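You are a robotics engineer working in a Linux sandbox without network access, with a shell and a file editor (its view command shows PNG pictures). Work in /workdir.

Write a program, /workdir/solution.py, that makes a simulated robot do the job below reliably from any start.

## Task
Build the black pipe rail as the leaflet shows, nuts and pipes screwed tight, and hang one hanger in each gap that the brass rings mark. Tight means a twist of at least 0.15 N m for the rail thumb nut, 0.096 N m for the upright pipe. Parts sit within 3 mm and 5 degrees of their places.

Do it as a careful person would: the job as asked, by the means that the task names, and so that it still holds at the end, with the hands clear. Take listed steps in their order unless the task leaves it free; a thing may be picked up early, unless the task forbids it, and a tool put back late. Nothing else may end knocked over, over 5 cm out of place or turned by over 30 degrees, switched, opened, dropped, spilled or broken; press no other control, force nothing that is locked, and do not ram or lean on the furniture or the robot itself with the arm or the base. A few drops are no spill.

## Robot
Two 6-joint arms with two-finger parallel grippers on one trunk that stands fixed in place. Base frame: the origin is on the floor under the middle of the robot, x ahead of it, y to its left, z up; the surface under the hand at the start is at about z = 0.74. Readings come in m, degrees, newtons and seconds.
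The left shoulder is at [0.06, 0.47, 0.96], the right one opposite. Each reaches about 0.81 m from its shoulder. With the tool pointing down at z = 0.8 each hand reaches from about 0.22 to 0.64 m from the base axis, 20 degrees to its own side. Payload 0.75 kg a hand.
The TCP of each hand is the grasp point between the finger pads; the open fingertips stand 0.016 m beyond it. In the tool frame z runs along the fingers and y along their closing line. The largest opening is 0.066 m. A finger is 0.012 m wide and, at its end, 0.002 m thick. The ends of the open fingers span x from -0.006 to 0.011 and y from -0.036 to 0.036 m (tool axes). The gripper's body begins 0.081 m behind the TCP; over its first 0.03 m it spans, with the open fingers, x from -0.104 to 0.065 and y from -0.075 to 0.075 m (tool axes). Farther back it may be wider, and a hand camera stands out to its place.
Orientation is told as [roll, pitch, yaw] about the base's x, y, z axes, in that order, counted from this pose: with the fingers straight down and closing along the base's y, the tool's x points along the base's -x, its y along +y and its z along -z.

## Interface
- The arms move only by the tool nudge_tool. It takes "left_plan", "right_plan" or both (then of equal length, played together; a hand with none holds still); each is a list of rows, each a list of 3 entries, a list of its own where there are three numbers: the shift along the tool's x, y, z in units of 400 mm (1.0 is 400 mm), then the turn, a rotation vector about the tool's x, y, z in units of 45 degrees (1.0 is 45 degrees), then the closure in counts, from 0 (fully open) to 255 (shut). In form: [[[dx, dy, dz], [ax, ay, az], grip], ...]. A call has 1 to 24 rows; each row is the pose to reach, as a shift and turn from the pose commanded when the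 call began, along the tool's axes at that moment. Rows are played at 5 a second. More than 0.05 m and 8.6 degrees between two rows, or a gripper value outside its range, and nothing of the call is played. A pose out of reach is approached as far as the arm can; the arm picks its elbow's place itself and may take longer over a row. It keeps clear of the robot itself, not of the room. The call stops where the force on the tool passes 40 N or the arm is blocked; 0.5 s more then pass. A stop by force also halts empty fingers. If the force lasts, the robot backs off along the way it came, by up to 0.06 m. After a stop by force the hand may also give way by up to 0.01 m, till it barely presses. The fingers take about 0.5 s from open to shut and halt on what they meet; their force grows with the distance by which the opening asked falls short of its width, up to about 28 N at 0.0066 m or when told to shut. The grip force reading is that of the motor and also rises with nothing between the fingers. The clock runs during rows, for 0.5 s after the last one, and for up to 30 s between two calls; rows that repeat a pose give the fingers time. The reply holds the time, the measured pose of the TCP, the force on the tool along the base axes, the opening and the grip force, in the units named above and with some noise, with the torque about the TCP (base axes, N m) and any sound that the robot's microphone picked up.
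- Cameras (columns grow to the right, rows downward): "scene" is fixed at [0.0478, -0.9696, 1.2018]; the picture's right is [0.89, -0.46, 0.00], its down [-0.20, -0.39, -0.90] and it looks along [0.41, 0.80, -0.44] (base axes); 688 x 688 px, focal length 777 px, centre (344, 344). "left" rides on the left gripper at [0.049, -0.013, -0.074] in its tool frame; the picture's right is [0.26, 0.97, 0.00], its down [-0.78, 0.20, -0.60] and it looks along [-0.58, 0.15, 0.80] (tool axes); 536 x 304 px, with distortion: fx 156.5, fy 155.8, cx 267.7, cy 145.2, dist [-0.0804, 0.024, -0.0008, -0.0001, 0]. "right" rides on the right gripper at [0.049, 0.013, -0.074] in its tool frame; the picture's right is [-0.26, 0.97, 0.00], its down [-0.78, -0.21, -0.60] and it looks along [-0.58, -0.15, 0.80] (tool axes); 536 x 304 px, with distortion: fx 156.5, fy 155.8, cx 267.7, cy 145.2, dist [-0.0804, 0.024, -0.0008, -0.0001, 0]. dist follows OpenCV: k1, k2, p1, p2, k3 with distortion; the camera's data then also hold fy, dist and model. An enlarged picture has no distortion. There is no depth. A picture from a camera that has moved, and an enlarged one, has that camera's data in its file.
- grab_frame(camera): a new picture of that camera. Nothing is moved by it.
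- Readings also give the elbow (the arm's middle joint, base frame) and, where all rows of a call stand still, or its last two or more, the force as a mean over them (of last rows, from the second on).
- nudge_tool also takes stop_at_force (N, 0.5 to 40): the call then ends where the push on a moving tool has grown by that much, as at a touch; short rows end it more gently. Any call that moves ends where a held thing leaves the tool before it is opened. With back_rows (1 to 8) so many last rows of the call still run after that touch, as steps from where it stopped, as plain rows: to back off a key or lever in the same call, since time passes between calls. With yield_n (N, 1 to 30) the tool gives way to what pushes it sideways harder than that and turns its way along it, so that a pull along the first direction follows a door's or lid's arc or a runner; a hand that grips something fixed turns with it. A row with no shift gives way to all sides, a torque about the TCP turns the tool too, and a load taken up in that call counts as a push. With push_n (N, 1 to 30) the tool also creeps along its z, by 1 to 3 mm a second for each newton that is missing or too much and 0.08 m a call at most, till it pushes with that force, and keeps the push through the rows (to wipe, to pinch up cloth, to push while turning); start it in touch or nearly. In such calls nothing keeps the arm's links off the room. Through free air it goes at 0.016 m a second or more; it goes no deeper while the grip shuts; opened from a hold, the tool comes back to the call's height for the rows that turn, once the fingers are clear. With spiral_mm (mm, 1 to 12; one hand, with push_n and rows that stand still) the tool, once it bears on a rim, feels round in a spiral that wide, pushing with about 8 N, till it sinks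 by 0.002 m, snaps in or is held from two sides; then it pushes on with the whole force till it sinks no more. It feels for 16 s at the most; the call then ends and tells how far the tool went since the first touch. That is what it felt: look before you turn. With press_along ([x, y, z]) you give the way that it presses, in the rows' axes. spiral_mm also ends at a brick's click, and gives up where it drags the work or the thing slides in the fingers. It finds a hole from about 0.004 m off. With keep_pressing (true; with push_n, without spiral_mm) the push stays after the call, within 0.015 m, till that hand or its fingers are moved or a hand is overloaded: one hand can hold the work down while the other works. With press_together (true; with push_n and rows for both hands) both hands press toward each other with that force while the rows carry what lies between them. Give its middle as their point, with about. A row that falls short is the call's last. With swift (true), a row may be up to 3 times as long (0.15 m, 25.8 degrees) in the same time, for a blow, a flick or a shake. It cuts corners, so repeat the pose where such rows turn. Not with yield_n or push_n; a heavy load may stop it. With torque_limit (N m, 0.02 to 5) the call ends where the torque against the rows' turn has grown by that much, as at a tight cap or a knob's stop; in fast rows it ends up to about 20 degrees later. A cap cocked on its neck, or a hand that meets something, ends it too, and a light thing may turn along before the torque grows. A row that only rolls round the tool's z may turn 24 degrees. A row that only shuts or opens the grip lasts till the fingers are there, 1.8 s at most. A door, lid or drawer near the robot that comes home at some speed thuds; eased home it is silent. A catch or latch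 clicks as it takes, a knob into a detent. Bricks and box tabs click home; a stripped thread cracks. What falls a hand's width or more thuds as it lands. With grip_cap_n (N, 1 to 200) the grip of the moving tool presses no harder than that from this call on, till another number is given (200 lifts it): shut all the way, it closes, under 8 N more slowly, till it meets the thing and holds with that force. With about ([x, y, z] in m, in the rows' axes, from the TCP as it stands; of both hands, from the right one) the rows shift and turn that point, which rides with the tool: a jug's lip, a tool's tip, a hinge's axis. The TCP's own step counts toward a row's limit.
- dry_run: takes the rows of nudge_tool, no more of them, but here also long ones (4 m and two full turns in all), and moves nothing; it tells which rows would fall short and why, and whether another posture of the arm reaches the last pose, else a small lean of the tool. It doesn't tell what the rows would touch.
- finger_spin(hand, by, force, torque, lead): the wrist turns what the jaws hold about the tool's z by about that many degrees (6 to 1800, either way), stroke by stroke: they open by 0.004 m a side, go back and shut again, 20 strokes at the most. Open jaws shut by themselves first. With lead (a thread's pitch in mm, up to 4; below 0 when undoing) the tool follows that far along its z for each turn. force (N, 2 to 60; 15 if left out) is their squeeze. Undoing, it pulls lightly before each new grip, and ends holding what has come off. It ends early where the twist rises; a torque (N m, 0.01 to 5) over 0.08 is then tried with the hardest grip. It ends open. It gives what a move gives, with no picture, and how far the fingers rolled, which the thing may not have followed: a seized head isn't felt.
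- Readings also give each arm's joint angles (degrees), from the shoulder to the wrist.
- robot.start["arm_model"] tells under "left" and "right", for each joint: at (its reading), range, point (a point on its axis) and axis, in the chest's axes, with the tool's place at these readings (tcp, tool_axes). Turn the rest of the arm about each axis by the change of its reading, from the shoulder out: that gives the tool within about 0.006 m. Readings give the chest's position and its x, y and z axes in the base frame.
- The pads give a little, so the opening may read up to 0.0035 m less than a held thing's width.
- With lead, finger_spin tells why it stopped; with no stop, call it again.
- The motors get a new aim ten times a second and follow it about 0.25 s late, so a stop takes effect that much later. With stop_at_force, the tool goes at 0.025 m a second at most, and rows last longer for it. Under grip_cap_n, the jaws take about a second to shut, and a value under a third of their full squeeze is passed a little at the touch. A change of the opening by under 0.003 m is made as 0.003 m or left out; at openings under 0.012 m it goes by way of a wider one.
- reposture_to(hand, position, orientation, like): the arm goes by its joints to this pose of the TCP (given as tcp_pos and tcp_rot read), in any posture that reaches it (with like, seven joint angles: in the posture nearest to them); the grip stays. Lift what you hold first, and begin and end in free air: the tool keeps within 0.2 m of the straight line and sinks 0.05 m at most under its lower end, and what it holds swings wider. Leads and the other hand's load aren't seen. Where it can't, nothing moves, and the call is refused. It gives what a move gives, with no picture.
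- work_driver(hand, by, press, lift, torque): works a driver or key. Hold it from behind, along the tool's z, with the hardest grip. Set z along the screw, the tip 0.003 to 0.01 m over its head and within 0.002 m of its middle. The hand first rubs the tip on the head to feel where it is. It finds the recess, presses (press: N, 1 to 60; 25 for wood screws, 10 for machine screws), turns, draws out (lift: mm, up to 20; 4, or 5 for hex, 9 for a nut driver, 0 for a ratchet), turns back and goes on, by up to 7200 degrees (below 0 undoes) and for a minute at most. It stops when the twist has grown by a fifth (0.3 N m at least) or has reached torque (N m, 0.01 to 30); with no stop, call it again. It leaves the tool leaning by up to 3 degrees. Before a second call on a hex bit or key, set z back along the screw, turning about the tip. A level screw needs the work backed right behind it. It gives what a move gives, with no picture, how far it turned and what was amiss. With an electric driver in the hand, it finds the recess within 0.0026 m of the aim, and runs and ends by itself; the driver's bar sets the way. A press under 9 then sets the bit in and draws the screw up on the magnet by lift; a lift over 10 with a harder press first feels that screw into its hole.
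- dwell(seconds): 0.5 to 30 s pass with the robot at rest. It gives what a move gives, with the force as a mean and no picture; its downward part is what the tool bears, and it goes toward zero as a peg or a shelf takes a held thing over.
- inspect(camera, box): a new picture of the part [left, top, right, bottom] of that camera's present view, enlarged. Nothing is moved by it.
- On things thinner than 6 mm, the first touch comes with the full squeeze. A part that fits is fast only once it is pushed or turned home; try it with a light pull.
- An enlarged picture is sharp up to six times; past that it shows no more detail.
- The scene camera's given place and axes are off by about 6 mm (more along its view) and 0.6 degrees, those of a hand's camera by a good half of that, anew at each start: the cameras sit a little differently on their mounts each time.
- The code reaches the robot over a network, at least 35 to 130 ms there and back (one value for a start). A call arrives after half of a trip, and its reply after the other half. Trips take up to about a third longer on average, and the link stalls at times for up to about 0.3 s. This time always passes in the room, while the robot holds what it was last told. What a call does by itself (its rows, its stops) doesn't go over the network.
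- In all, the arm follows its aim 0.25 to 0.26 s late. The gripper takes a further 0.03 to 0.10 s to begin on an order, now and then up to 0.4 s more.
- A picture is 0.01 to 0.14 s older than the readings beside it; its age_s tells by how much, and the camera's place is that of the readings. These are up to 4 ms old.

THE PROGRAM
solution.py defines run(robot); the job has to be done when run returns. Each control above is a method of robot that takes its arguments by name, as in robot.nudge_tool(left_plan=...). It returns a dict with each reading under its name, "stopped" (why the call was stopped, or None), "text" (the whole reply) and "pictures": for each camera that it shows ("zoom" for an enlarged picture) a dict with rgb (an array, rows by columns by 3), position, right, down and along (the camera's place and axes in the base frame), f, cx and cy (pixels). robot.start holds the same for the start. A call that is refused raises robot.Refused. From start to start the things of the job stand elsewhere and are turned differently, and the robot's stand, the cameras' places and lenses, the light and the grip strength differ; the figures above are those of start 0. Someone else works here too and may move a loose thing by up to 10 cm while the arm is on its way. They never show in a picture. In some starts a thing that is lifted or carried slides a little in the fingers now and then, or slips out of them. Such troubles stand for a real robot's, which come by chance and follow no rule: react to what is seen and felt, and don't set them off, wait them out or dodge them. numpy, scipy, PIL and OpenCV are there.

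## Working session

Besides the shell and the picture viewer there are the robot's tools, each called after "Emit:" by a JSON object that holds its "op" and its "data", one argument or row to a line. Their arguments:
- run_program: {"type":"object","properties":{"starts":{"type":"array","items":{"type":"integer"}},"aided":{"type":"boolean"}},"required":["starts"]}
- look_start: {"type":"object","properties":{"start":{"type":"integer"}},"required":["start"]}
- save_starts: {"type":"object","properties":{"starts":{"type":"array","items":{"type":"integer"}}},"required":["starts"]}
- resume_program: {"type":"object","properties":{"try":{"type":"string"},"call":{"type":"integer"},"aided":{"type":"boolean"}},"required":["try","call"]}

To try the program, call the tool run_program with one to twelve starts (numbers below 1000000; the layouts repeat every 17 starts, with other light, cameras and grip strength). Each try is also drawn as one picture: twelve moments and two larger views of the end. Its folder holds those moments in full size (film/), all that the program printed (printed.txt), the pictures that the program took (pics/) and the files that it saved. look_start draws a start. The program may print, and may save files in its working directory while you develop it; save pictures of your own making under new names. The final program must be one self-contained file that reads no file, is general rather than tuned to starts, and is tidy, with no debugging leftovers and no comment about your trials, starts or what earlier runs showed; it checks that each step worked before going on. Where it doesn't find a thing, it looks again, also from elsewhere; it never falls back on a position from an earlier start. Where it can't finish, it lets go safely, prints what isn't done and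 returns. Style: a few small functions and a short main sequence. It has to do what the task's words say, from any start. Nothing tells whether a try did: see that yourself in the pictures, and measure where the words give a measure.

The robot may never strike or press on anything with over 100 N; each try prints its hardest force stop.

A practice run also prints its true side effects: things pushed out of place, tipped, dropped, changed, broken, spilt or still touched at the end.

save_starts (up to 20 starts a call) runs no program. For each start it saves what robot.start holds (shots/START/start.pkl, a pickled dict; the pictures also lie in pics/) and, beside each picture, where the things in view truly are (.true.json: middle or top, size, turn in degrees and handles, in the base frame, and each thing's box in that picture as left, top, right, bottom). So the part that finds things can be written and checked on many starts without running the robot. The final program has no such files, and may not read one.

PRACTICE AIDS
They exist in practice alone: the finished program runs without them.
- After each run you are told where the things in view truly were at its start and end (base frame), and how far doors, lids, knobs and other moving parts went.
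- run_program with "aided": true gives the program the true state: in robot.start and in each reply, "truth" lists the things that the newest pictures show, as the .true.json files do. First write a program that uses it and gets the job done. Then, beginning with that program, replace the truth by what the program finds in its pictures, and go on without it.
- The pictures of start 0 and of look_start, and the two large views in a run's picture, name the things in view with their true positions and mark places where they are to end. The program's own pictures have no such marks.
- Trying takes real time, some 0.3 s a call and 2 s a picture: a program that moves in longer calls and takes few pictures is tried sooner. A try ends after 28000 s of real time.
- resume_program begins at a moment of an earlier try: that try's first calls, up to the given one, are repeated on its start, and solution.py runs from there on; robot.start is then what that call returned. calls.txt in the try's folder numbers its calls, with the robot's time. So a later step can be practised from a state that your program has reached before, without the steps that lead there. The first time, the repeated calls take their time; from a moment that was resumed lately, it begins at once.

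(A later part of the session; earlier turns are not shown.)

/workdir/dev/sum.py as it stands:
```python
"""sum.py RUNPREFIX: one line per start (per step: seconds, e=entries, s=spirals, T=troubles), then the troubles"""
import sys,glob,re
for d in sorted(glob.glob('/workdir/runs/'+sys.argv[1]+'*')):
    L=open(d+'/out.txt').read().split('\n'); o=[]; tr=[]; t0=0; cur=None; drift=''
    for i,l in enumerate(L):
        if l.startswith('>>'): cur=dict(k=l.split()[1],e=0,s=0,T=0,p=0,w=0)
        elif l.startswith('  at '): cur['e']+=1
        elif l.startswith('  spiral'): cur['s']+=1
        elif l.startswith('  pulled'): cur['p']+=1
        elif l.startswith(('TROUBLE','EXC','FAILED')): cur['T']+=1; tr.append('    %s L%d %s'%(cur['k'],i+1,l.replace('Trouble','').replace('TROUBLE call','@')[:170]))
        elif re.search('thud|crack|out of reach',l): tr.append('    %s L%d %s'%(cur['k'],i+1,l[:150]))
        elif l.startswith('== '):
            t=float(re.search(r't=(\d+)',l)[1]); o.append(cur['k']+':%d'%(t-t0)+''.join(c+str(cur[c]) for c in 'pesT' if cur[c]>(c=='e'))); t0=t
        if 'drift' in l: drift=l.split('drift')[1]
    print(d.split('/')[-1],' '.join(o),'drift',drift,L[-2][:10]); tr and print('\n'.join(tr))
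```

Emit:
{"op": "run_program", "data": {
  "starts": [177,173,172,176,188,184,185,170,181,182,180,194]
}}

```text
start 177: the program ran to its end; ended at 2988 s after 2202 calls; force stops 0; side effects: none; picture: runs/054_start177/film.png
truly, at the start (base frame, m): oak base middle [0.53, -0.1, 0.761], turned -69.0 degrees; pipe flange middle [0.436, -0.353, 0.752], turned -91.0 degrees; brass collar middle [0.37, -0.238, 0.75], turned -109.0 degrees; pipe flange middle [0.433, -0.445, 0.752], turned -91.0 degrees; brass collar middle [0.549, -0.412, 0.754], turned -149.0 degrees; oak brace middle [0.479, -0.518, 0.763], turned -1.0 degrees; top rail middle [0.474, 0.315, 0.765], turned 1.0 degrees; small hanger middle [0.351, 0.195, 0.796], turned 1.0 degrees; small hanger middle [0.385, 0.196, 0.796], turned 1.0 degrees; small hanger middle [0.419, 0.196, 0.796], turned 1.0 degrees; small hanger middle [0.453, 0.197, 0.796], turned 1.0 degrees; small hanger middle [0.487, 0.198, 0.796], turned 1.0 degrees; small hanger middle [0.521, 0.198, 0.796], turned 1.0 degrees; rail thumb nut middle [0.325, -0.219, 0.75], turned 61.0 degrees; rail thumb nut middle [0.358, -0.375, 0.754], turned -91.0 degrees; upright pipe middle [0.598, -0.357, 0.819], turned -91.0 degrees
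truly, at the end (base frame, m): oak base middle [0.453, -0.103, 0.761], turned 17.0 degrees; pipe flange middle [0.573, -0.066, 0.77], turned -163.0 degrees; brass collar middle [0.574, -0.066, 0.789], turned 15.0 degrees; pipe flange middle [0.334, -0.139, 0.77], turned -163.0 degrees; brass collar middle [0.334, -0.139, 0.789], turned -42.0 degrees; oak brace middle [0.455, -0.101, 0.804], turned 17.0 degrees; top rail middle [0.454, -0.104, 0.924], turned 17.0 degrees; small hanger middle [0.532, -0.08, 0.894], turned 17.0 degrees; small hanger middle [0.501, -0.09, 0.894], turned 17.0 degrees; small hanger middle [0.47, -0.099, 0.894], turned 17.0 degrees; small hanger middle [0.439, -0.109, 0.894], turned 17.0 degrees; small hanger middle [0.407, -0.118, 0.894], turned 17.0 degrees; small hanger middle [0.376, -0.128, 0.894], turned 17.0 degrees; rail thumb nut middle [0.564, -0.039, 0.777], turned 180.0 degrees; rail thumb nut middle [0.325, -0.112, 0.777], turned -60.0 degrees; upright pipe middle [0.573, -0.066, 0.842], turned -58.0 degrees
DONE

start 173: the program ran to its end; ended at 2386 s after 1906 calls; force stops 0; side effects: none; picture: runs/054_start173/film.png
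truly, at the start (base frame, m): oak base middle [0.441, -0.083, 0.761], turned 89.0 degrees; pipe flange middle [0.412, -0.354, 0.752], turned -90.0 degrees; brass collar middle [0.523, -0.354, 0.754], turned -125.0 degrees; pipe flange middle [0.412, -0.446, 0.752], turned -90.0 degrees; brass collar middle [0.529, -0.458, 0.754], turned 172.0 degrees; oak brace middle [0.461, -0.518, 0.763], turned 0.0 degrees; top rail middle [0.476, 0.327, 0.765], turned 1.0 degrees; small hanger middle [0.353, 0.207, 0.796], turned 1.0 degrees; small hanger middle [0.387, 0.208, 0.796], turned 1.0 degrees; small hanger middle [0.421, 0.208, 0.796], turned 1.0 degrees; small hanger middle [0.455, 0.209, 0.796], turned 1.0 degrees; small hanger middle [0.489, 0.209, 0.796], turned 1.0 degrees; small hanger middle [0.523, 0.21, 0.796], turned 1.0 degrees; rail thumb nut middle [0.324, -0.217, 0.75], turned -26.0 degrees; rail thumb nut middle [0.335, -0.378, 0.754], turned -90.0 degrees; upright pipe middle [0.575, -0.354, 0.819], turned -90.0 degrees
truly, at the end (base frame, m): oak base middle [0.45, -0.085, 0.761], turned -170.0 degrees; pipe flange middle [0.573, -0.063, 0.77], turned -170.0 degrees; brass collar middle [0.573, -0.062, 0.789], turned -128.0 degrees; pipe flange middle [0.326, -0.107, 0.77], turned -170.0 degrees; brass collar middle [0.326, -0.108, 0.789], turned -106.0 degrees; oak brace middle [0.45, -0.084, 0.804], turned 10.0 degrees; top rail middle [0.449, -0.086, 0.924], turned 10.0 degrees; small hanger middle [0.528, -0.072, 0.894], turned 10.0 degrees; small hanger middle [0.496, -0.078, 0.894], turned 10.0 degrees; small hanger middle [0.465, -0.084, 0.894], turned 10.0 degrees; small hanger middle [0.432, -0.09, 0.894], turned 10.0 degrees; small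 hanger middle [0.403, -0.095, 0.894], turned 10.0 degrees; small hanger middle [0.371, -0.101, 0.894], turned 11.0 degrees; rail thumb nut middle [0.568, -0.035, 0.777], turned 37.0 degrees; rail thumb nut middle [0.322, -0.079, 0.777], turned -8.0 degrees; upright pipe middle [0.573, -0.063, 0.842], turned -63.0 degrees
DONE

start 172: the program ran to its end; ended at 1531 s after 1228 calls; force stops 0; side effects: none; picture: runs/054_start172/film.png
truly, at the start (base frame, m): oak base middle [0.492, -0.15, 0.761], turned 105.0 degrees; pipe flange middle [0.422, -0.4, 0.752], turned -90.0 degrees; brass collar middle [0.535, -0.405, 0.754], turned 138.0 degrees; pipe flange middle [0.422, -0.492, 0.752], turned -90.0 degrees; brass collar middle [0.504, -0.456, 0.754], turned 72.0 degrees; oak brace middle [0.47, -0.564, 0.763], turned 0.0 degrees; top rail middle [0.463, 0.267, 0.765], turned 2.0 degrees; small hanger middle [0.342, 0.145, 0.796], turned 2.0 degrees; small hanger middle [0.376, 0.146, 0.796], turned 2.0 degrees; small hanger middle [0.41, 0.147, 0.796], turned 2.0 degrees; small hanger middle [0.444, 0.148, 0.796], turned 2.0 degrees; small hanger middle [0.478, 0.15, 0.796], turned 2.0 degrees; small hanger middle [0.512, 0.151, 0.796], turned 2.0 degrees; rail thumb nut middle [0.329, -0.34, 0.752], turned 81.0 degrees; rail thumb nut middle [0.345, -0.424, 0.754], turned -90.0 degrees; upright pipe middle [0.585, -0.4, 0.819], turned -90.0 degrees
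truly, at the end (base frame, m): oak base middle [0.43, -0.254, 0.761], turned -177.0 degrees; pipe flange middle [0.554, -0.248, 0.77], turned -177.0 degrees; brass collar middle [0.533, -0.407, 0.754], turned 139.0 degrees; pipe flange middle [0.305, -0.261, 0.77], turned 3.0 degrees; brass collar middle [0.503, -0.458, 0.754], turned 73.0 degrees; oak brace middle [0.471, -0.567, 0.763], turned 1.0 degrees; top rail middle [0.463, 0.267, 0.765], turned 2.0 degrees; small hanger middle [0.342, 0.145, 0.796], turned 2.0 degrees; small hanger middle [0.376, 0.146, 0.796], turned 2.0 degrees; small hanger middle [0.41, 0.147, 0.796], turned 2.0 degrees; small hanger middle [0.444, 0.148, 0.796], turned 2.0 degrees; small hanger middle [0.478, 0.15, 0.796], turned 2.0 degrees; small hanger middle [0.512, 0.151, 0.796], turned 2.0 degrees; rail thumb nut middle [0.553, -0.219, 0.777], turned 146.0 degrees; rail thumb nut middle [0.556, -0.275, 0.777], turned -34.0 degrees; upright pipe middle [0.583, -0.401, 0.819], turned -89.0 degrees
FAILED 7 a thumb nut

start 176: the program ran to its end; ended at 2844 s after 2420 calls; force stops 0; side effects: rail pipe1 is still touched; picture: runs/054_start176/film.png
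truly, at the start (base frame, m): oak base middle [0.483, -0.152, 0.761], turned 69.0 degrees; pipe flange middle [0.41, -0.404, 0.752], turned -89.0 degrees; brass collar middle [0.528, -0.439, 0.754], turned -88.0 degrees; pipe flange middle [0.412, -0.496, 0.752], turned -89.0 degrees; brass collar middle [0.5, -0.494, 0.754], turned -89.0 degrees; oak brace middle [0.462, -0.567, 0.763], turned 1.0 degrees; top rail middle [0.478, 0.266, 0.765], turned -1.0 degrees; small hanger middle [0.35, 0.151, 0.796], turned -1.0 degrees; small hanger middle [0.384, 0.15, 0.796], turned -1.0 degrees; small hanger middle [0.418, 0.149, 0.796], turned -1.0 degrees; small hanger middle [0.452, 0.148, 0.796], turned -1.0 degrees; small hanger middle [0.486, 0.147, 0.796], turned -1.0 degrees; small hanger middle [0.52, 0.147, 0.796], turned -1.0 degrees; rail thumb nut middle [0.333, -0.387, 0.754], turned -89.0 degrees; rail thumb nut middle [0.334, -0.43, 0.754], turned -89.0 degrees; upright pipe middle [0.573, -0.401, 0.819], turned -89.0 degrees
truly, at the end (base frame, m): oak base middle [0.255, -0.459, 0.761], turned 67.0 degrees; pipe flange middle [0.302, -0.345, 0.783], turned -112.0 degrees; brass collar middle [0.53, -0.44, 0.754], turned -89.0 degrees; pipe flange middle [0.203, -0.573, 0.756], turned 67.0 degrees; brass collar middle [0.502, -0.495, 0.754], turned -89.0 degrees; oak brace middle [0.456, -0.568, 0.763], turned 2.0 degrees; top rail middle [0.478, 0.266, 0.765], turned -1.0 degrees; small hanger middle [0.35, 0.151, 0.796], turned -1.0 degrees; small hanger middle [0.384, 0.15, 0.796], turned -1.0 degrees; small hanger middle [0.418, 0.149, 0.796], turned -1.0 degrees; small hanger middle [0.452, 0.148, 0.796], turned -1.0 degrees; small hanger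 middle [0.486, 0.147, 0.796], turned -1.0 degrees; small hanger middle [0.52, 0.147, 0.796], turned -1.0 degrees; rail thumb nut middle [0.275, -0.333, 0.783], turned -1.0 degrees; rail thumb nut middle [0.325, -0.356, 0.796], turned -17.0 degrees; upright pipe middle [0.283, -0.345, 0.852], turned -7.0 degrees
FAILED 9 a pipe

start 188: the program ran to its end; ended at 2676 s after 2016 calls; force stops 0; side effects: none; picture: runs/054_start188/film.png
truly, at the start (base frame, m): oak base middle [0.478, -0.13, 0.761], turned 8.0 degrees; pipe flange middle [0.422, -0.4, 0.752], turned -90.0 degrees; brass collar middle [0.556, -0.27, 0.75], turned -99.0 degrees; pipe flange middle [0.422, -0.492, 0.752], turned -90.0 degrees; brass collar middle [0.506, -0.505, 0.754], turned 147.0 degrees; oak brace middle [0.47, -0.564, 0.763], turned 0.0 degrees; top rail middle [0.472, 0.26, 0.765], turned 2.0 degrees; small hanger middle [0.351, 0.139, 0.796], turned 2.0 degrees; small hanger middle [0.385, 0.14, 0.796], turned 2.0 degrees; small hanger middle [0.419, 0.141, 0.796], turned 2.0 degrees; small hanger middle [0.453, 0.142, 0.796], turned 2.0 degrees; small hanger middle [0.487, 0.143, 0.796], turned 2.0 degrees; small hanger middle [0.521, 0.144, 0.796], turned 2.0 degrees; rail thumb nut middle [0.345, -0.381, 0.754], turned -90.0 degrees; rail thumb nut middle [0.325, -0.461, 0.754], turned 134.0 degrees; upright pipe middle [0.585, -0.4, 0.819], turned -90.0 degrees
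truly, at the end (base frame, m): oak base middle [0.449, -0.132, 0.761], turned 25.0 degrees; pipe flange middle [0.563, -0.08, 0.77], turned -156.0 degrees; brass collar middle [0.562, -0.08, 0.789], turned -85.0 degrees; pipe flange middle [0.335, -0.184, 0.77], turned 25.0 degrees; brass collar middle [0.335, -0.185, 0.789], turned 171.0 degrees; oak brace middle [0.449, -0.131, 0.804], turned 25.0 degrees; top rail middle [0.449, -0.133, 0.924], turned 25.0 degrees; small hanger middle [0.522, -0.1, 0.894], turned 25.0 degrees; small hanger middle [0.492, -0.114, 0.894], turned 24.0 degrees; small hanger middle [0.464, -0.127, 0.894], turned 25.0 degrees; small hanger middle [0.435, -0.141, 0.894], turned 24.0 degrees; small hanger middle [0.405, -0.154, 0.894], turned 24.0 degrees; small hanger middle [0.376, -0.168, 0.894], turned 25.0 degrees; rail thumb nut middle [0.574, -0.105, 0.777], turned -15.0 degrees; rail thumb nut middle [0.324, -0.158, 0.777], turned -126.0 degrees; upright pipe middle [0.563, -0.08, 0.842], turned 12.0 degrees
DONE

start 184: the program ran to its end; ended at 2854 s after 2235 calls; force stops 0; side effects: none; picture: runs/054_start184/film.png
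truly, at the start (base frame, m): oak base middle [0.478, -0.091, 0.761], turned -84.0 degrees; pipe flange middle [0.381, -0.345, 0.752], turned -88.0 degrees; brass collar middle [0.489, -0.351, 0.754], turned -5.0 degrees; pipe flange middle [0.384, -0.437, 0.752], turned -88.0 degrees; brass collar middle [0.457, -0.42, 0.754], turned 114.0 degrees; oak brace middle [0.435, -0.507, 0.763], turned 2.0 degrees; top rail middle [0.435, 0.319, 0.765], turned 0.0 degrees; small hanger middle [0.311, 0.2, 0.796], turned 0.0 degrees; small hanger middle [0.345, 0.2, 0.796], turned 0.0 degrees; small hanger middle [0.379, 0.2, 0.796], turned 0.0 degrees; small hanger middle [0.413, 0.201, 0.796], turned 0.0 degrees; small hanger middle [0.447, 0.201, 0.796], turned 0.0 degrees; small hanger middle [0.481, 0.201, 0.796], turned 0.0 degrees; rail thumb nut middle [0.304, -0.328, 0.754], turned -88.0 degrees; rail thumb nut middle [0.271, -0.218, 0.75], turned -76.0 degrees; upright pipe middle [0.544, -0.339, 0.819], turned -88.0 degrees
truly, at the end (base frame, m): oak base middle [0.413, -0.118, 0.761], turned 10.0 degrees; pipe flange middle [0.535, -0.097, 0.77], turned -171.0 degrees; brass collar middle [0.535, -0.097, 0.789], turned 6.0 degrees; pipe flange middle [0.29, -0.139, 0.77], turned -171.0 degrees; brass collar middle [0.29, -0.139, 0.789], turned -161.0 degrees; oak brace middle [0.413, -0.117, 0.804], turned 10.0 degrees; top rail middle [0.413, -0.119, 0.924], turned 10.0 degrees; small hanger middle [0.334, -0.133, 0.894], turned 10.0 degrees; small hanger middle [0.494, -0.106, 0.894], turned 10.0 degrees; small hanger middle [0.46, -0.112, 0.894], turned 10.0 degrees; small hanger middle [0.429, -0.117, 0.894], turned 10.0 degrees; small hanger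 middle [0.398, -0.122, 0.894], turned 10.0 degrees; small hanger middle [0.366, -0.128, 0.894], turned 9.0 degrees; rail thumb nut middle [0.54, -0.125, 0.777], turned -57.0 degrees; rail thumb nut middle [0.531, -0.07, 0.777], turned -134.0 degrees; upright pipe middle [0.535, -0.097, 0.842], turned -63.0 degrees
DONE

start 185: the program ran to its end; ended at 2239 s after 1743 calls; force stops 0; side effects: none; picture: runs/054_start185/film.png
truly, at the start (base frame, m): oak base middle [0.43, -0.1, 0.761], turned -90.0 degrees; pipe flange middle [0.369, -0.352, 0.752], turned -86.0 degrees; brass collar middle [0.457, -0.345, 0.754], turned -86.0 degrees; pipe flange middle [0.376, -0.444, 0.752], turned -86.0 degrees; brass collar middle [0.494, -0.43, 0.754], turned 99.0 degrees; oak brace middle [0.429, -0.512, 0.763], turned 4.0 degrees; top rail middle [0.463, 0.37, 0.763], turned 25.0 degrees; small hanger middle [0.309, 0.188, 0.796], turned 1.0 degrees; small hanger middle [0.343, 0.188, 0.796], turned 1.0 degrees; small hanger middle [0.377, 0.189, 0.796], turned 1.0 degrees; small hanger middle [0.411, 0.189, 0.796], turned 1.0 degrees; small hanger middle [0.445, 0.19, 0.796], turned 1.0 degrees; small hanger middle [0.479, 0.191, 0.796], turned 1.0 degrees; rail thumb nut middle [0.272, -0.422, 0.754], turned -87.0 degrees; rail thumb nut middle [0.294, -0.382, 0.754], turned -86.0 degrees; upright pipe middle [0.531, -0.34, 0.819], turned -86.0 degrees
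truly, at the end (base frame, m): oak base middle [0.394, -0.178, 0.761], turned -12.0 degrees; pipe flange middle [0.517, -0.204, 0.77], turned 168.0 degrees; brass collar middle [0.464, -0.342, 0.754], turned -88.0 degrees; pipe flange middle [0.272, -0.151, 0.77], turned 169.0 degrees; brass collar middle [0.501, -0.428, 0.754], turned 96.0 degrees; oak brace middle [0.528, -0.504, 0.761], turned 3.0 degrees; top rail middle [0.463, 0.37, 0.763], turned 25.0 degrees; small hanger middle [0.309, 0.188, 0.796], turned 1.0 degrees; small hanger middle [0.343, 0.188, 0.796], turned 1.0 degrees; small hanger middle [0.377, 0.189, 0.796], turned 1.0 degrees; small hanger middle [0.411, 0.189, 0.796], turned 1.0 degrees; small hanger middle [0.445, 0.19, 0.796], turned 1.0 degrees; small hanger middle [0.479, 0.191, 0.796], turned 1.0 degrees; rail thumb nut middle [0.278, -0.124, 0.777], turned -91.0 degrees; rail thumb nut middle [0.51, -0.232, 0.777], turned -63.0 degrees; upright pipe middle [0.525, -0.34, 0.819], turned -88.0 degrees
FAILED 7 a thumb nut

start 170: the program ran to its end; ended at 2639 s after 2015 calls; force stops 0; side effects: none; picture: runs/054_start170/film.png
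truly, at the start (base frame, m): oak base middle [0.408, -0.157, 0.761], turned -91.0 degrees; pipe flange middle [0.372, -0.4, 0.752], turned -90.0 degrees; brass collar middle [0.436, -0.395, 0.754], turned 93.0 degrees; pipe flange middle [0.372, -0.492, 0.752], turned -90.0 degrees; brass collar middle [0.47, -0.459, 0.754], turned -47.0 degrees; oak brace middle [0.42, -0.564, 0.763], turned 0.0 degrees; top rail middle [0.38, 0.282, 0.763], turned 164.0 degrees; small hanger middle [0.298, 0.15, 0.796], turned -4.0 degrees; small hanger middle [0.332, 0.148, 0.796], turned -4.0 degrees; small hanger middle [0.366, 0.146, 0.796], turned -4.0 degrees; small hanger middle [0.4, 0.143, 0.796], turned -4.0 degrees; small hanger middle [0.434, 0.141, 0.796], turned -4.0 degrees; small hanger middle [0.468, 0.138, 0.796], turned -4.0 degrees; rail thumb nut middle [0.295, -0.381, 0.754], turned -90.0 degrees; rail thumb nut middle [0.275, -0.273, 0.75], turned 144.0 degrees; upright pipe middle [0.535, -0.4, 0.819], turned -90.0 degrees
truly, at the end (base frame, m): oak base middle [0.413, -0.126, 0.761], turned 15.0 degrees; pipe flange middle [0.533, -0.094, 0.77], turned -165.0 degrees; brass collar middle [0.534, -0.094, 0.789], turned 92.0 degrees; pipe flange middle [0.292, -0.158, 0.77], turned 16.0 degrees; brass collar middle [0.293, -0.158, 0.789], turned 58.0 degrees; oak brace middle [0.413, -0.125, 0.804], turned 15.0 degrees; top rail middle [0.413, -0.127, 0.924], turned -165.0 degrees; small hanger middle [0.491, -0.106, 0.894], turned 15.0 degrees; small hanger middle [0.459, -0.115, 0.894], turned 15.0 degrees; small hanger middle [0.427, -0.124, 0.894], turned 15.0 degrees; small hanger middle [0.398, -0.131, 0.894], turned 15.0 degrees; small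 hanger middle [0.367, -0.14, 0.894], turned 15.0 degrees; small hanger middle [0.337, -0.148, 0.894], turned 15.0 degrees; rail thumb nut middle [0.285, -0.132, 0.777], turned -30.0 degrees; rail thumb nut middle [0.526, -0.067, 0.777], turned -124.0 degrees; upright pipe middle [0.533, -0.094, 0.842], turned -60.0 degrees
DONE

start 181: the program ran to its end; ended at 2789 s after 2188 calls; force stops 0; side effects: none; picture: runs/054_start181/film.png
truly, at the start (base frame, m): oak base middle [0.391, -0.106, 0.761], turned -84.0 degrees; pipe flange middle [0.327, -0.355, 0.752], turned -92.0 degrees; brass collar middle [0.267, -0.281, 0.75], turned 89.0 degrees; pipe flange middle [0.323, -0.447, 0.752], turned -92.0 degrees; brass collar middle [0.42, -0.423, 0.754], turned -82.0 degrees; oak brace middle [0.368, -0.521, 0.763], turned -2.0 degrees; top rail middle [0.365, 0.314, 0.765], turned 3.0 degrees; small hanger middle [0.246, 0.19, 0.796], turned 3.0 degrees; small hanger middle [0.279, 0.192, 0.796], turned 3.0 degrees; small hanger middle [0.313, 0.194, 0.796], turned 3.0 degrees; small hanger middle [0.347, 0.195, 0.796], turned 3.0 degrees; small hanger middle [0.381, 0.197, 0.796], turned 3.0 degrees; small hanger middle [0.415, 0.199, 0.796], turned 3.0 degrees; rail thumb nut middle [0.251, -0.333, 0.754], turned -92.0 degrees; rail thumb nut middle [0.249, -0.376, 0.754], turned -92.0 degrees; upright pipe middle [0.49, -0.362, 0.819], turned -92.0 degrees
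truly, at the end (base frame, m): oak base middle [0.387, -0.115, 0.761], turned 19.0 degrees; pipe flange middle [0.505, -0.074, 0.77], turned -161.0 degrees; brass collar middle [0.506, -0.074, 0.789], turned 85.0 degrees; pipe flange middle [0.269, -0.157, 0.77], turned -161.0 degrees; brass collar middle [0.269, -0.158, 0.789], turned -2.0 degrees; oak brace middle [0.386, -0.115, 0.804], turned 19.0 degrees; top rail middle [0.387, -0.116, 0.924], turned 19.0 degrees; small hanger middle [0.245, 0.19, 0.796], turned 3.0 degrees; small hanger middle [0.279, 0.192, 0.796], turned 3.0 degrees; small hanger middle [0.313, 0.194, 0.796], turned 3.0 degrees; small hanger middle [0.347, 0.195, 0.796], turned 3.0 degrees; small hanger middle [0.381, 0.197, 0.796], turned 3.0 degrees; small hanger middle [0.415, 0.199, 0.796], turned 3.0 degrees; rail thumb nut middle [0.495, -0.047, 0.777], turned -37.0 degrees; rail thumb nut middle [0.514, -0.1, 0.777], turned -175.0 degrees; upright pipe middle [0.505, -0.074, 0.842], turned -53.0 degrees
FAILED 16 a hanger

start 182: the program ran to its end; ended at 3026 s after 2328 calls; force stops 0; side effects: none; picture: runs/054_start182/film.png
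truly, at the start (base frame, m): oak base middle [0.419, -0.165, 0.761], turned -175.0 degrees; pipe flange middle [0.372, -0.4, 0.752], turned -90.0 degrees; brass collar middle [0.495, -0.496, 0.754], turned 138.0 degrees; pipe flange middle [0.372, -0.492, 0.752], turned -90.0 degrees; brass collar middle [0.468, -0.449, 0.754], turned -67.0 degrees; oak brace middle [0.42, -0.564, 0.763], turned 0.0 degrees; top rail middle [0.42, 0.263, 0.765], turned 0.0 degrees; small hanger middle [0.295, 0.145, 0.796], turned 0.0 degrees; small hanger middle [0.329, 0.145, 0.796], turned 0.0 degrees; small hanger middle [0.363, 0.145, 0.796], turned 0.0 degrees; small hanger middle [0.397, 0.145, 0.796], turned 0.0 degrees; small hanger middle [0.431, 0.145, 0.796], turned 0.0 degrees; small hanger middle [0.465, 0.145, 0.796], turned 0.0 degrees; rail thumb nut middle [0.295, -0.381, 0.754], turned -90.0 degrees; rail thumb nut middle [0.276, -0.293, 0.75], turned 172.0 degrees; upright pipe middle [0.535, -0.4, 0.819], turned -90.0 degrees
truly, at the end (base frame, m): oak base middle [0.439, -0.099, 0.761], turned -170.0 degrees; pipe flange middle [0.561, -0.077, 0.77], turned -170.0 degrees; brass collar middle [0.315, -0.121, 0.789], turned -151.0 degrees; pipe flange middle [0.316, -0.121, 0.77], turned 10.0 degrees; brass collar middle [0.561, -0.078, 0.789], turned -40.0 degrees; oak brace middle [0.438, -0.098, 0.804], turned 10.0 degrees; top rail middle [0.439, -0.1, 0.924], turned 10.0 degrees; small hanger middle [0.518, -0.086, 0.894], turned 10.0 degrees; small hanger middle [0.487, -0.092, 0.894], turned 10.0 degrees; small hanger middle [0.455, -0.097, 0.894], turned 10.0 degrees; small hanger middle [0.424, -0.103, 0.894], turned 10.0 degrees; small hanger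 middle [0.393, -0.108, 0.894], turned 10.0 degrees; small hanger middle [0.36, -0.115, 0.894], turned 10.0 degrees; rail thumb nut middle [0.567, -0.104, 0.777], turned -39.0 degrees; rail thumb nut middle [0.557, -0.049, 0.777], turned 7.0 degrees; upright pipe middle [0.561, -0.077, 0.842], turned -49.0 degrees
DONE

start 180: the program ran to its end; ended at 2810 s after 2124 calls; force stops 0; side effects: none; picture: runs/054_start180/film.png
truly, at the start (base frame, m): oak base middle [0.416, -0.201, 0.761], turned -179.0 degrees; pipe flange middle [0.372, -0.45, 0.752], turned -90.0 degrees; brass collar middle [0.495, -0.448, 0.754], turned -176.0 degrees; pipe flange middle [0.372, -0.542, 0.752], turned -90.0 degrees; brass collar middle [0.472, -0.5, 0.754], turned 42.0 degrees; oak brace middle [0.42, -0.614, 0.763], turned 0.0 degrees; top rail middle [0.414, 0.225, 0.765], turned 3.0 degrees; small hanger middle [0.296, 0.101, 0.796], turned 3.0 degrees; small hanger middle [0.33, 0.103, 0.796], turned 3.0 degrees; small hanger middle [0.364, 0.104, 0.796], turned 3.0 degrees; small hanger middle [0.398, 0.106, 0.796], turned 3.0 degrees; small hanger middle [0.432, 0.108, 0.796], turned 3.0 degrees; small hanger middle [0.465, 0.11, 0.796], turned 3.0 degrees; rail thumb nut middle [0.295, -0.381, 0.75], turned -72.0 degrees; rail thumb nut middle [0.297, -0.331, 0.75], turned 135.0 degrees; upright pipe middle [0.535, -0.45, 0.819], turned -90.0 degrees
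truly, at the end (base frame, m): oak base middle [0.401, -0.103, 0.761], turned -169.0 degrees; pipe flange middle [0.524, -0.078, 0.77], turned -169.0 degrees; brass collar middle [0.524, -0.078, 0.789], turned -163.0 degrees; pipe flange middle [0.279, -0.128, 0.77], turned 11.0 degrees; brass collar middle [0.279, -0.128, 0.789], turned 99.0 degrees; oak brace middle [0.403, -0.102, 0.804], turned 11.0 degrees; top rail middle [0.402, -0.104, 0.924], turned 11.0 degrees; small hanger middle [0.48, -0.089, 0.894], turned 11.0 degrees; small hanger middle [0.449, -0.095, 0.894], turned 11.0 degrees; small hanger middle [0.42, -0.101, 0.894], turned 11.0 degrees; small hanger middle [0.387, -0.107, 0.894], turned 11.0 degrees; small hanger middle [0.358, -0.113, 0.894], turned 11.0 degrees; small hanger middle [0.324, -0.121, 0.894], turned 11.0 degrees; rail thumb nut middle [0.529, -0.106, 0.777], turned 4.0 degrees; rail thumb nut middle [0.518, -0.051, 0.777], turned 8.0 degrees; upright pipe middle [0.524, -0.078, 0.842], turned -51.0 degrees
DONE

start 194: the program ran to its end; ended at 2105 s after 1781 calls; force stops 0; side effects: none; picture: runs/054_start194/film.png
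truly, at the start (base frame, m): oak base middle [0.53, -0.1, 0.761], turned -69.0 degrees; pipe flange middle [0.436, -0.353, 0.752], turned -91.0 degrees; brass collar middle [0.37, -0.238, 0.75], turned -109.0 degrees; pipe flange middle [0.433, -0.445, 0.752], turned -91.0 degrees; brass collar middle [0.549, -0.412, 0.754], turned -149.0 degrees; oak brace middle [0.479, -0.518, 0.763], turned -1.0 degrees; top rail middle [0.474, 0.315, 0.765], turned 1.0 degrees; small hanger middle [0.351, 0.195, 0.796], turned 1.0 degrees; small hanger middle [0.385, 0.196, 0.796], turned 1.0 degrees; small hanger middle [0.419, 0.196, 0.796], turned 1.0 degrees; small hanger middle [0.453, 0.197, 0.796], turned 1.0 degrees; small hanger middle [0.487, 0.198, 0.796], turned 1.0 degrees; small hanger middle [0.521, 0.198, 0.796], turned 1.0 degrees; rail thumb nut middle [0.325, -0.219, 0.75], turned 61.0 degrees; rail thumb nut middle [0.358, -0.375, 0.754], turned -91.0 degrees; upright pipe middle [0.598, -0.357, 0.819], turned -91.0 degrees
truly, at the end (base frame, m): oak base middle [0.423, -0.214, 0.761], turned -3.0 degrees; pipe flange middle [0.547, -0.22, 0.77], turned 177.0 degrees; brass collar middle [0.422, -0.197, 0.772], turned -59.0 degrees; pipe flange middle [0.297, -0.209, 0.77], turned 177.0 degrees; brass collar middle [0.548, -0.412, 0.754], turned -149.0 degrees; oak brace middle [0.478, -0.518, 0.763], turned -1.0 degrees; top rail middle [0.474, 0.315, 0.765], turned 1.0 degrees; small hanger middle [0.351, 0.195, 0.796], turned 1.0 degrees; small hanger middle [0.385, 0.196, 0.796], turned 1.0 degrees; small hanger middle [0.419, 0.196, 0.796], turned 1.0 degrees; small hanger middle [0.453, 0.197, 0.796], turned 1.0 degrees; small hanger middle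 [0.487, 0.198, 0.796], turned 1.0 degrees; small hanger middle [0.521, 0.198, 0.796], turned 1.0 degrees; rail thumb nut middle [0.324, -0.291, 0.752], turned 177.0 degrees; rail thumb nut middle [0.546, -0.248, 0.777], turned -88.0 degrees; upright pipe middle [0.598, -0.357, 0.819], turned -91.0 degrees
FAILED 7 a thumb nut
```

```bash
cd /workdir; python dev/sum.py 054 | cut -c1-200
```

```text
054_start170 0:100 1:179p5 2:64 3:57 4:278 5:268 6:310 7:295 8:182 9:180 10:62 11:64 12:72 13:65p1 14:57 15:67 16:63 17:49 18:53 19:51 20:49 21:54 22:4 drift  [-1.8 -0.3 -0.1] DONE
054_start172 0:115 1:256p4T1 2:53 3:49 4:239 5:231 6:241 drift  [ 0.   0.1 -0.5] FAILED 7 a
    1 L12 @ 161 ('the nut is no longer where it was') take < slide < slide_to_right_hand
    7 L109 @ 867 ('the nut is no longer where it was') take < fetch < put < fit_part
    7 L114 @ 989 ('the fingers do not get round the nut') take < fetch < put < fit_part
    7 L119 @ 1113 ('the fingers do not get round the nut') take < fetch < put < fit_part
    7 L122 @ 1228 ('the right hand does not reach [ 0.33 -0.34  0.78]') reaching < arrive < take < fetch < put < fit_part
    7 L123 FAILED 7 a thumb nut
054_start173 0:108 1:186p6 2:42 3:42 4:215 5:215 6:211 7:219 8:150 9:144 10:77 11:67 12:70 13:211p7 14:52 15:60 16:59 17:48 18:46 19:44 20:49 21:49 22:4 drift  [ 2.7  4.5 -0.7] DONE
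054_start176 0:105 1:111p4 2:77e3 3:45 4:216 5:212 6:229 7:219 8:139 drift  [-0.7  3.  -0.8] FAILED 9 a
    9 L171 @ 1040 ('the base is not where it was') refit_base < enter < put < fit_part
    9 L173 @ 1048 ('stopped in row 1 (right hand): the held thing left the tool') play < follow < move < travel < fit_part
    9 L179 @ 1764 ('the base is not where it was') refit_base < part_at < fit_part
    9 L185 @ 2420 ('the base is not where it was') refit_base < part_at < fit_part
    9 L186 FAILED 9 a pipe
054_start177 0:123 1:275p6 2:47 3:47 4:243 5:249 6:278e2s2 7:266 8:183 9:164 10:90 11:69 12:76 13:390p14 14:58 15:67 16:66 17:54 18:52 19:56 20:57 21:56 22:3 drift  [ 1.5  0.7 -0.7] DONE
054_start180 0:105 1:36p1 2:66 3:64 4:277 5:272 6:403 7:313 8:169 9:187 10:88 11:71 12:83 13:225p7 14:54 15:60 16:63 17:50 18:49 19:47 20:52 21:54 22:4 drift  [-3.  -0.3  0.6] DONE
054_start181 0:107 1:262p5T1 2:49 3:53 4:240 5:232 6:261 7:710T1 8:212e2 9:164 10:56s1 11:60 12:78 13:63p1 14:55 15:58 drift  [ 0.8 -3.8 -0.6] FAILED 16 
    1 L14 @ 163 ('the nut is no longer where it was') take < slide < slide_to_right_hand
    7 L113 @ 878 ('the nut is no longer where it was') take < fetch < put < fit_part
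    16 L250 @ 2186 Refused('the rows must be a list of 1 to 24 entries') _answer < call < g < play < follow < move < travel < find_hanger < fetch_hanger < hang
    16 L251 @ 2186 Refused('row 10 steps farther than a row can; nothing moved') _answer < call < g < play < grip < withdraw < recover
    16 L252 FAILED 16 a hanger
054_start182 0:113 1:42p1 2:50 3:47 4:230 5:234 6:736T1 7:251 8:152 9:157 10:64 11:68 12:307e2T2 13:116p3 14:55 15:60 16:62 17:55 18:49 19:52 20:50 21:53 22:4 drift  [ 37.8 -54.  -16.8] DONE
    6 L109 @ 813 ('the nut is not where it was left') regrip < screw < fit_part
    12 L196 @ 1586 ('the brace is no longer where it was') take < fetch < put < fit_part
    12 L207 @ 1684 ('the base is not where it was') refit_base < enter < put < fit_part
054_start184 0:106 1:261p5T1 2:60 3:66s1 4:280 5:308 6:266 7:287 8:193 9:230e4 10:79 11:75 12:71 13:65p1 14:55 15:58 16:58 17:48 18:47 19:76 20:48 21:96T1 22:3 drift  [-0.1  0.3 -1.3] DONE
    1 L16 @ 179 ('the nut is no longer where it was') take < slide < slide_to_right_hand
    21 L294 @ 2147 ('the hanger is no longer where it was') fetch_hanger < hang
054_start185 0:104 1:194p6 2:49 3:61 4:335s1 5:285s1 6:354 drift  [ -0.7 -10.1 -10.5] FAILED 7 a
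    6 L100   ! 767 heard: thud
    7 L123 @ 989 ('the nut is no longer where it was') take < fetch < put < fit_part
    7 L137 @ 1213 ('the nut is not where it was left') regrip < screw < fit_part
    7 L150 @ 1521 ('the nut is not where it was left') regrip < screw < fit_part
    7 L155 @ 1743 ('the nut is not where it was left') regrip < screw < fit_part
    7 L156 FAILED 7 a thumb nut
054_start188 0:116 1:138p2 2:61 3:49 4:241 5:250 6:283 7:258 8:212e2T1 9:154 10:91 11:64 12:83 13:96p2 14:60 15:63 16:170T2 17:52 18:60 19:52 20:48 21:53 22:3 drift  [ 2.9 -6.  -0.3] DONE
    8 L132 @ 1023 ('the right hand does not reach [ 0.57 -0.26  0.92]') reaching < arrive < enter < put < fit_part
    16 L224 @ 1648 ('the hanger is no longer where it was') fetch_hanger < hang
    16 L230 @ 1679 ('the hanger is no longer where it was') fetch_hanger < hang
054_start194 0:118 1:357p7T1 2:40 3:46 4:245 5:257 6:238s1 drift  [-0.7 -2.  -0.6] FAILED 7 a
    1 L20 @ 218 ('stopped in row 5 (right hand): the held thing left the tool') play < follow < move < seize < take < slide < slide_to_right_hand
    7 L124 @ 978 ('the nut is no longer where it was') take < fetch < put < fit_part
    7 L129 @ 1244 ('no standing nut is to be seen') fetch < put < fit_part
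    7 L134 @ 1510 ('no standing nut is to be seen') fetch < put < fit_part
    7 L139 @ 1781 ('no standing nut is to be seen') fetch < put < fit_part
    7 L140 FAILED 7 a thumb nut
```

```bash
cd /workdir; ls; ls runs | tail -14; wc -l dev/*.py
```

```text
dev
old
pics
runs
shots
solution.py
start0
tmp
053_start168
053_start169
054_start170
054_start172
054_start173
054_start176
054_start177
054_start180
054_start181
054_start182
054_start184
054_start185
054_start188
054_start194
   258 dev/arm.py
    15 dev/build.py
    21 dev/cal0.py
    43 dev/cal1.py
    11 dev/cal2.py
    23 dev/cal3.py
    31 dev/cal4.py
    16 dev/d1.py
    33 dev/d2.py
    17 dev/data.py
    39 dev/dbg.py
    97 dev/drag.py
    25 dev/edge.py
    52 dev/exp.py
    13 dev/find.py
    10 dev/fs.py
   268 dev/geo.py
    38 dev/go.py
    12 dev/j1.py
     7 dev/j2.py
    12 dev/j3.py
    32 dev/kin.py
    29 dev/lay.py
   247 dev/left.py
    85 dev/main.py
    61 dev/parts.py
    11 dev/pic.py
     9 dev/plot.py
     5 dev/r1.py
    34 dev/rec.py
   284 dev/see.py
   212 dev/see_old.py
     7 dev/showlog.py
    17 dev/showplan.py
    24 dev/simslide.py
     2 dev/sub.py
    15 dev/sum.py
    16 dev/t1.py
    22 dev/t10.py
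    30 dev/t11.py
    10 dev/t12.py
    13 dev/t13.py
     7 dev/t14.py
    16 dev/t15.py
    33 dev/t16.py
     6 dev/t17.py
    10 dev/t18.py
     6 dev/t19.py
    13 dev/t2.py
    28 dev/t20.py
    13 dev/t21.py
    16 dev/t22.py
    16 dev/t23.py
     7 dev/t24.py
    16 dev/t25.py
    17 dev/t26.py
    23 dev/t27.py
     7 dev/t28.py
     9 dev/t29.py
    13 dev/t3.py
     6 dev/t30.py
    12 dev/t31.py
     8 dev/t32.py
    14 dev/t33.py
    21 dev/t34.py
    19 dev/t35.py
    22 dev/t36.py
    30 dev/t37.py
    13 dev/t38.py
    16 dev/t39.py
    21 dev/t4.py
    27 dev/t40.py
    15 dev/t41.py
    15 dev/t5.py
    23 dev/t6.py
    12 dev/t7.py
    13 dev/t8.py
     9 dev/t9.py
   487 dev/task.py
    12 dev/v1.py
    13 dev/v2.py
    12 dev/v3.py
    21 dev/v4.py
     7 dev/v5.py
    14 dev/v6.py
    32 dev/v7.py
    18 dev/v8.py
     5 dev/v9.py
    12 dev/views.py
    57 dev/vis0.py
  3448 total
```

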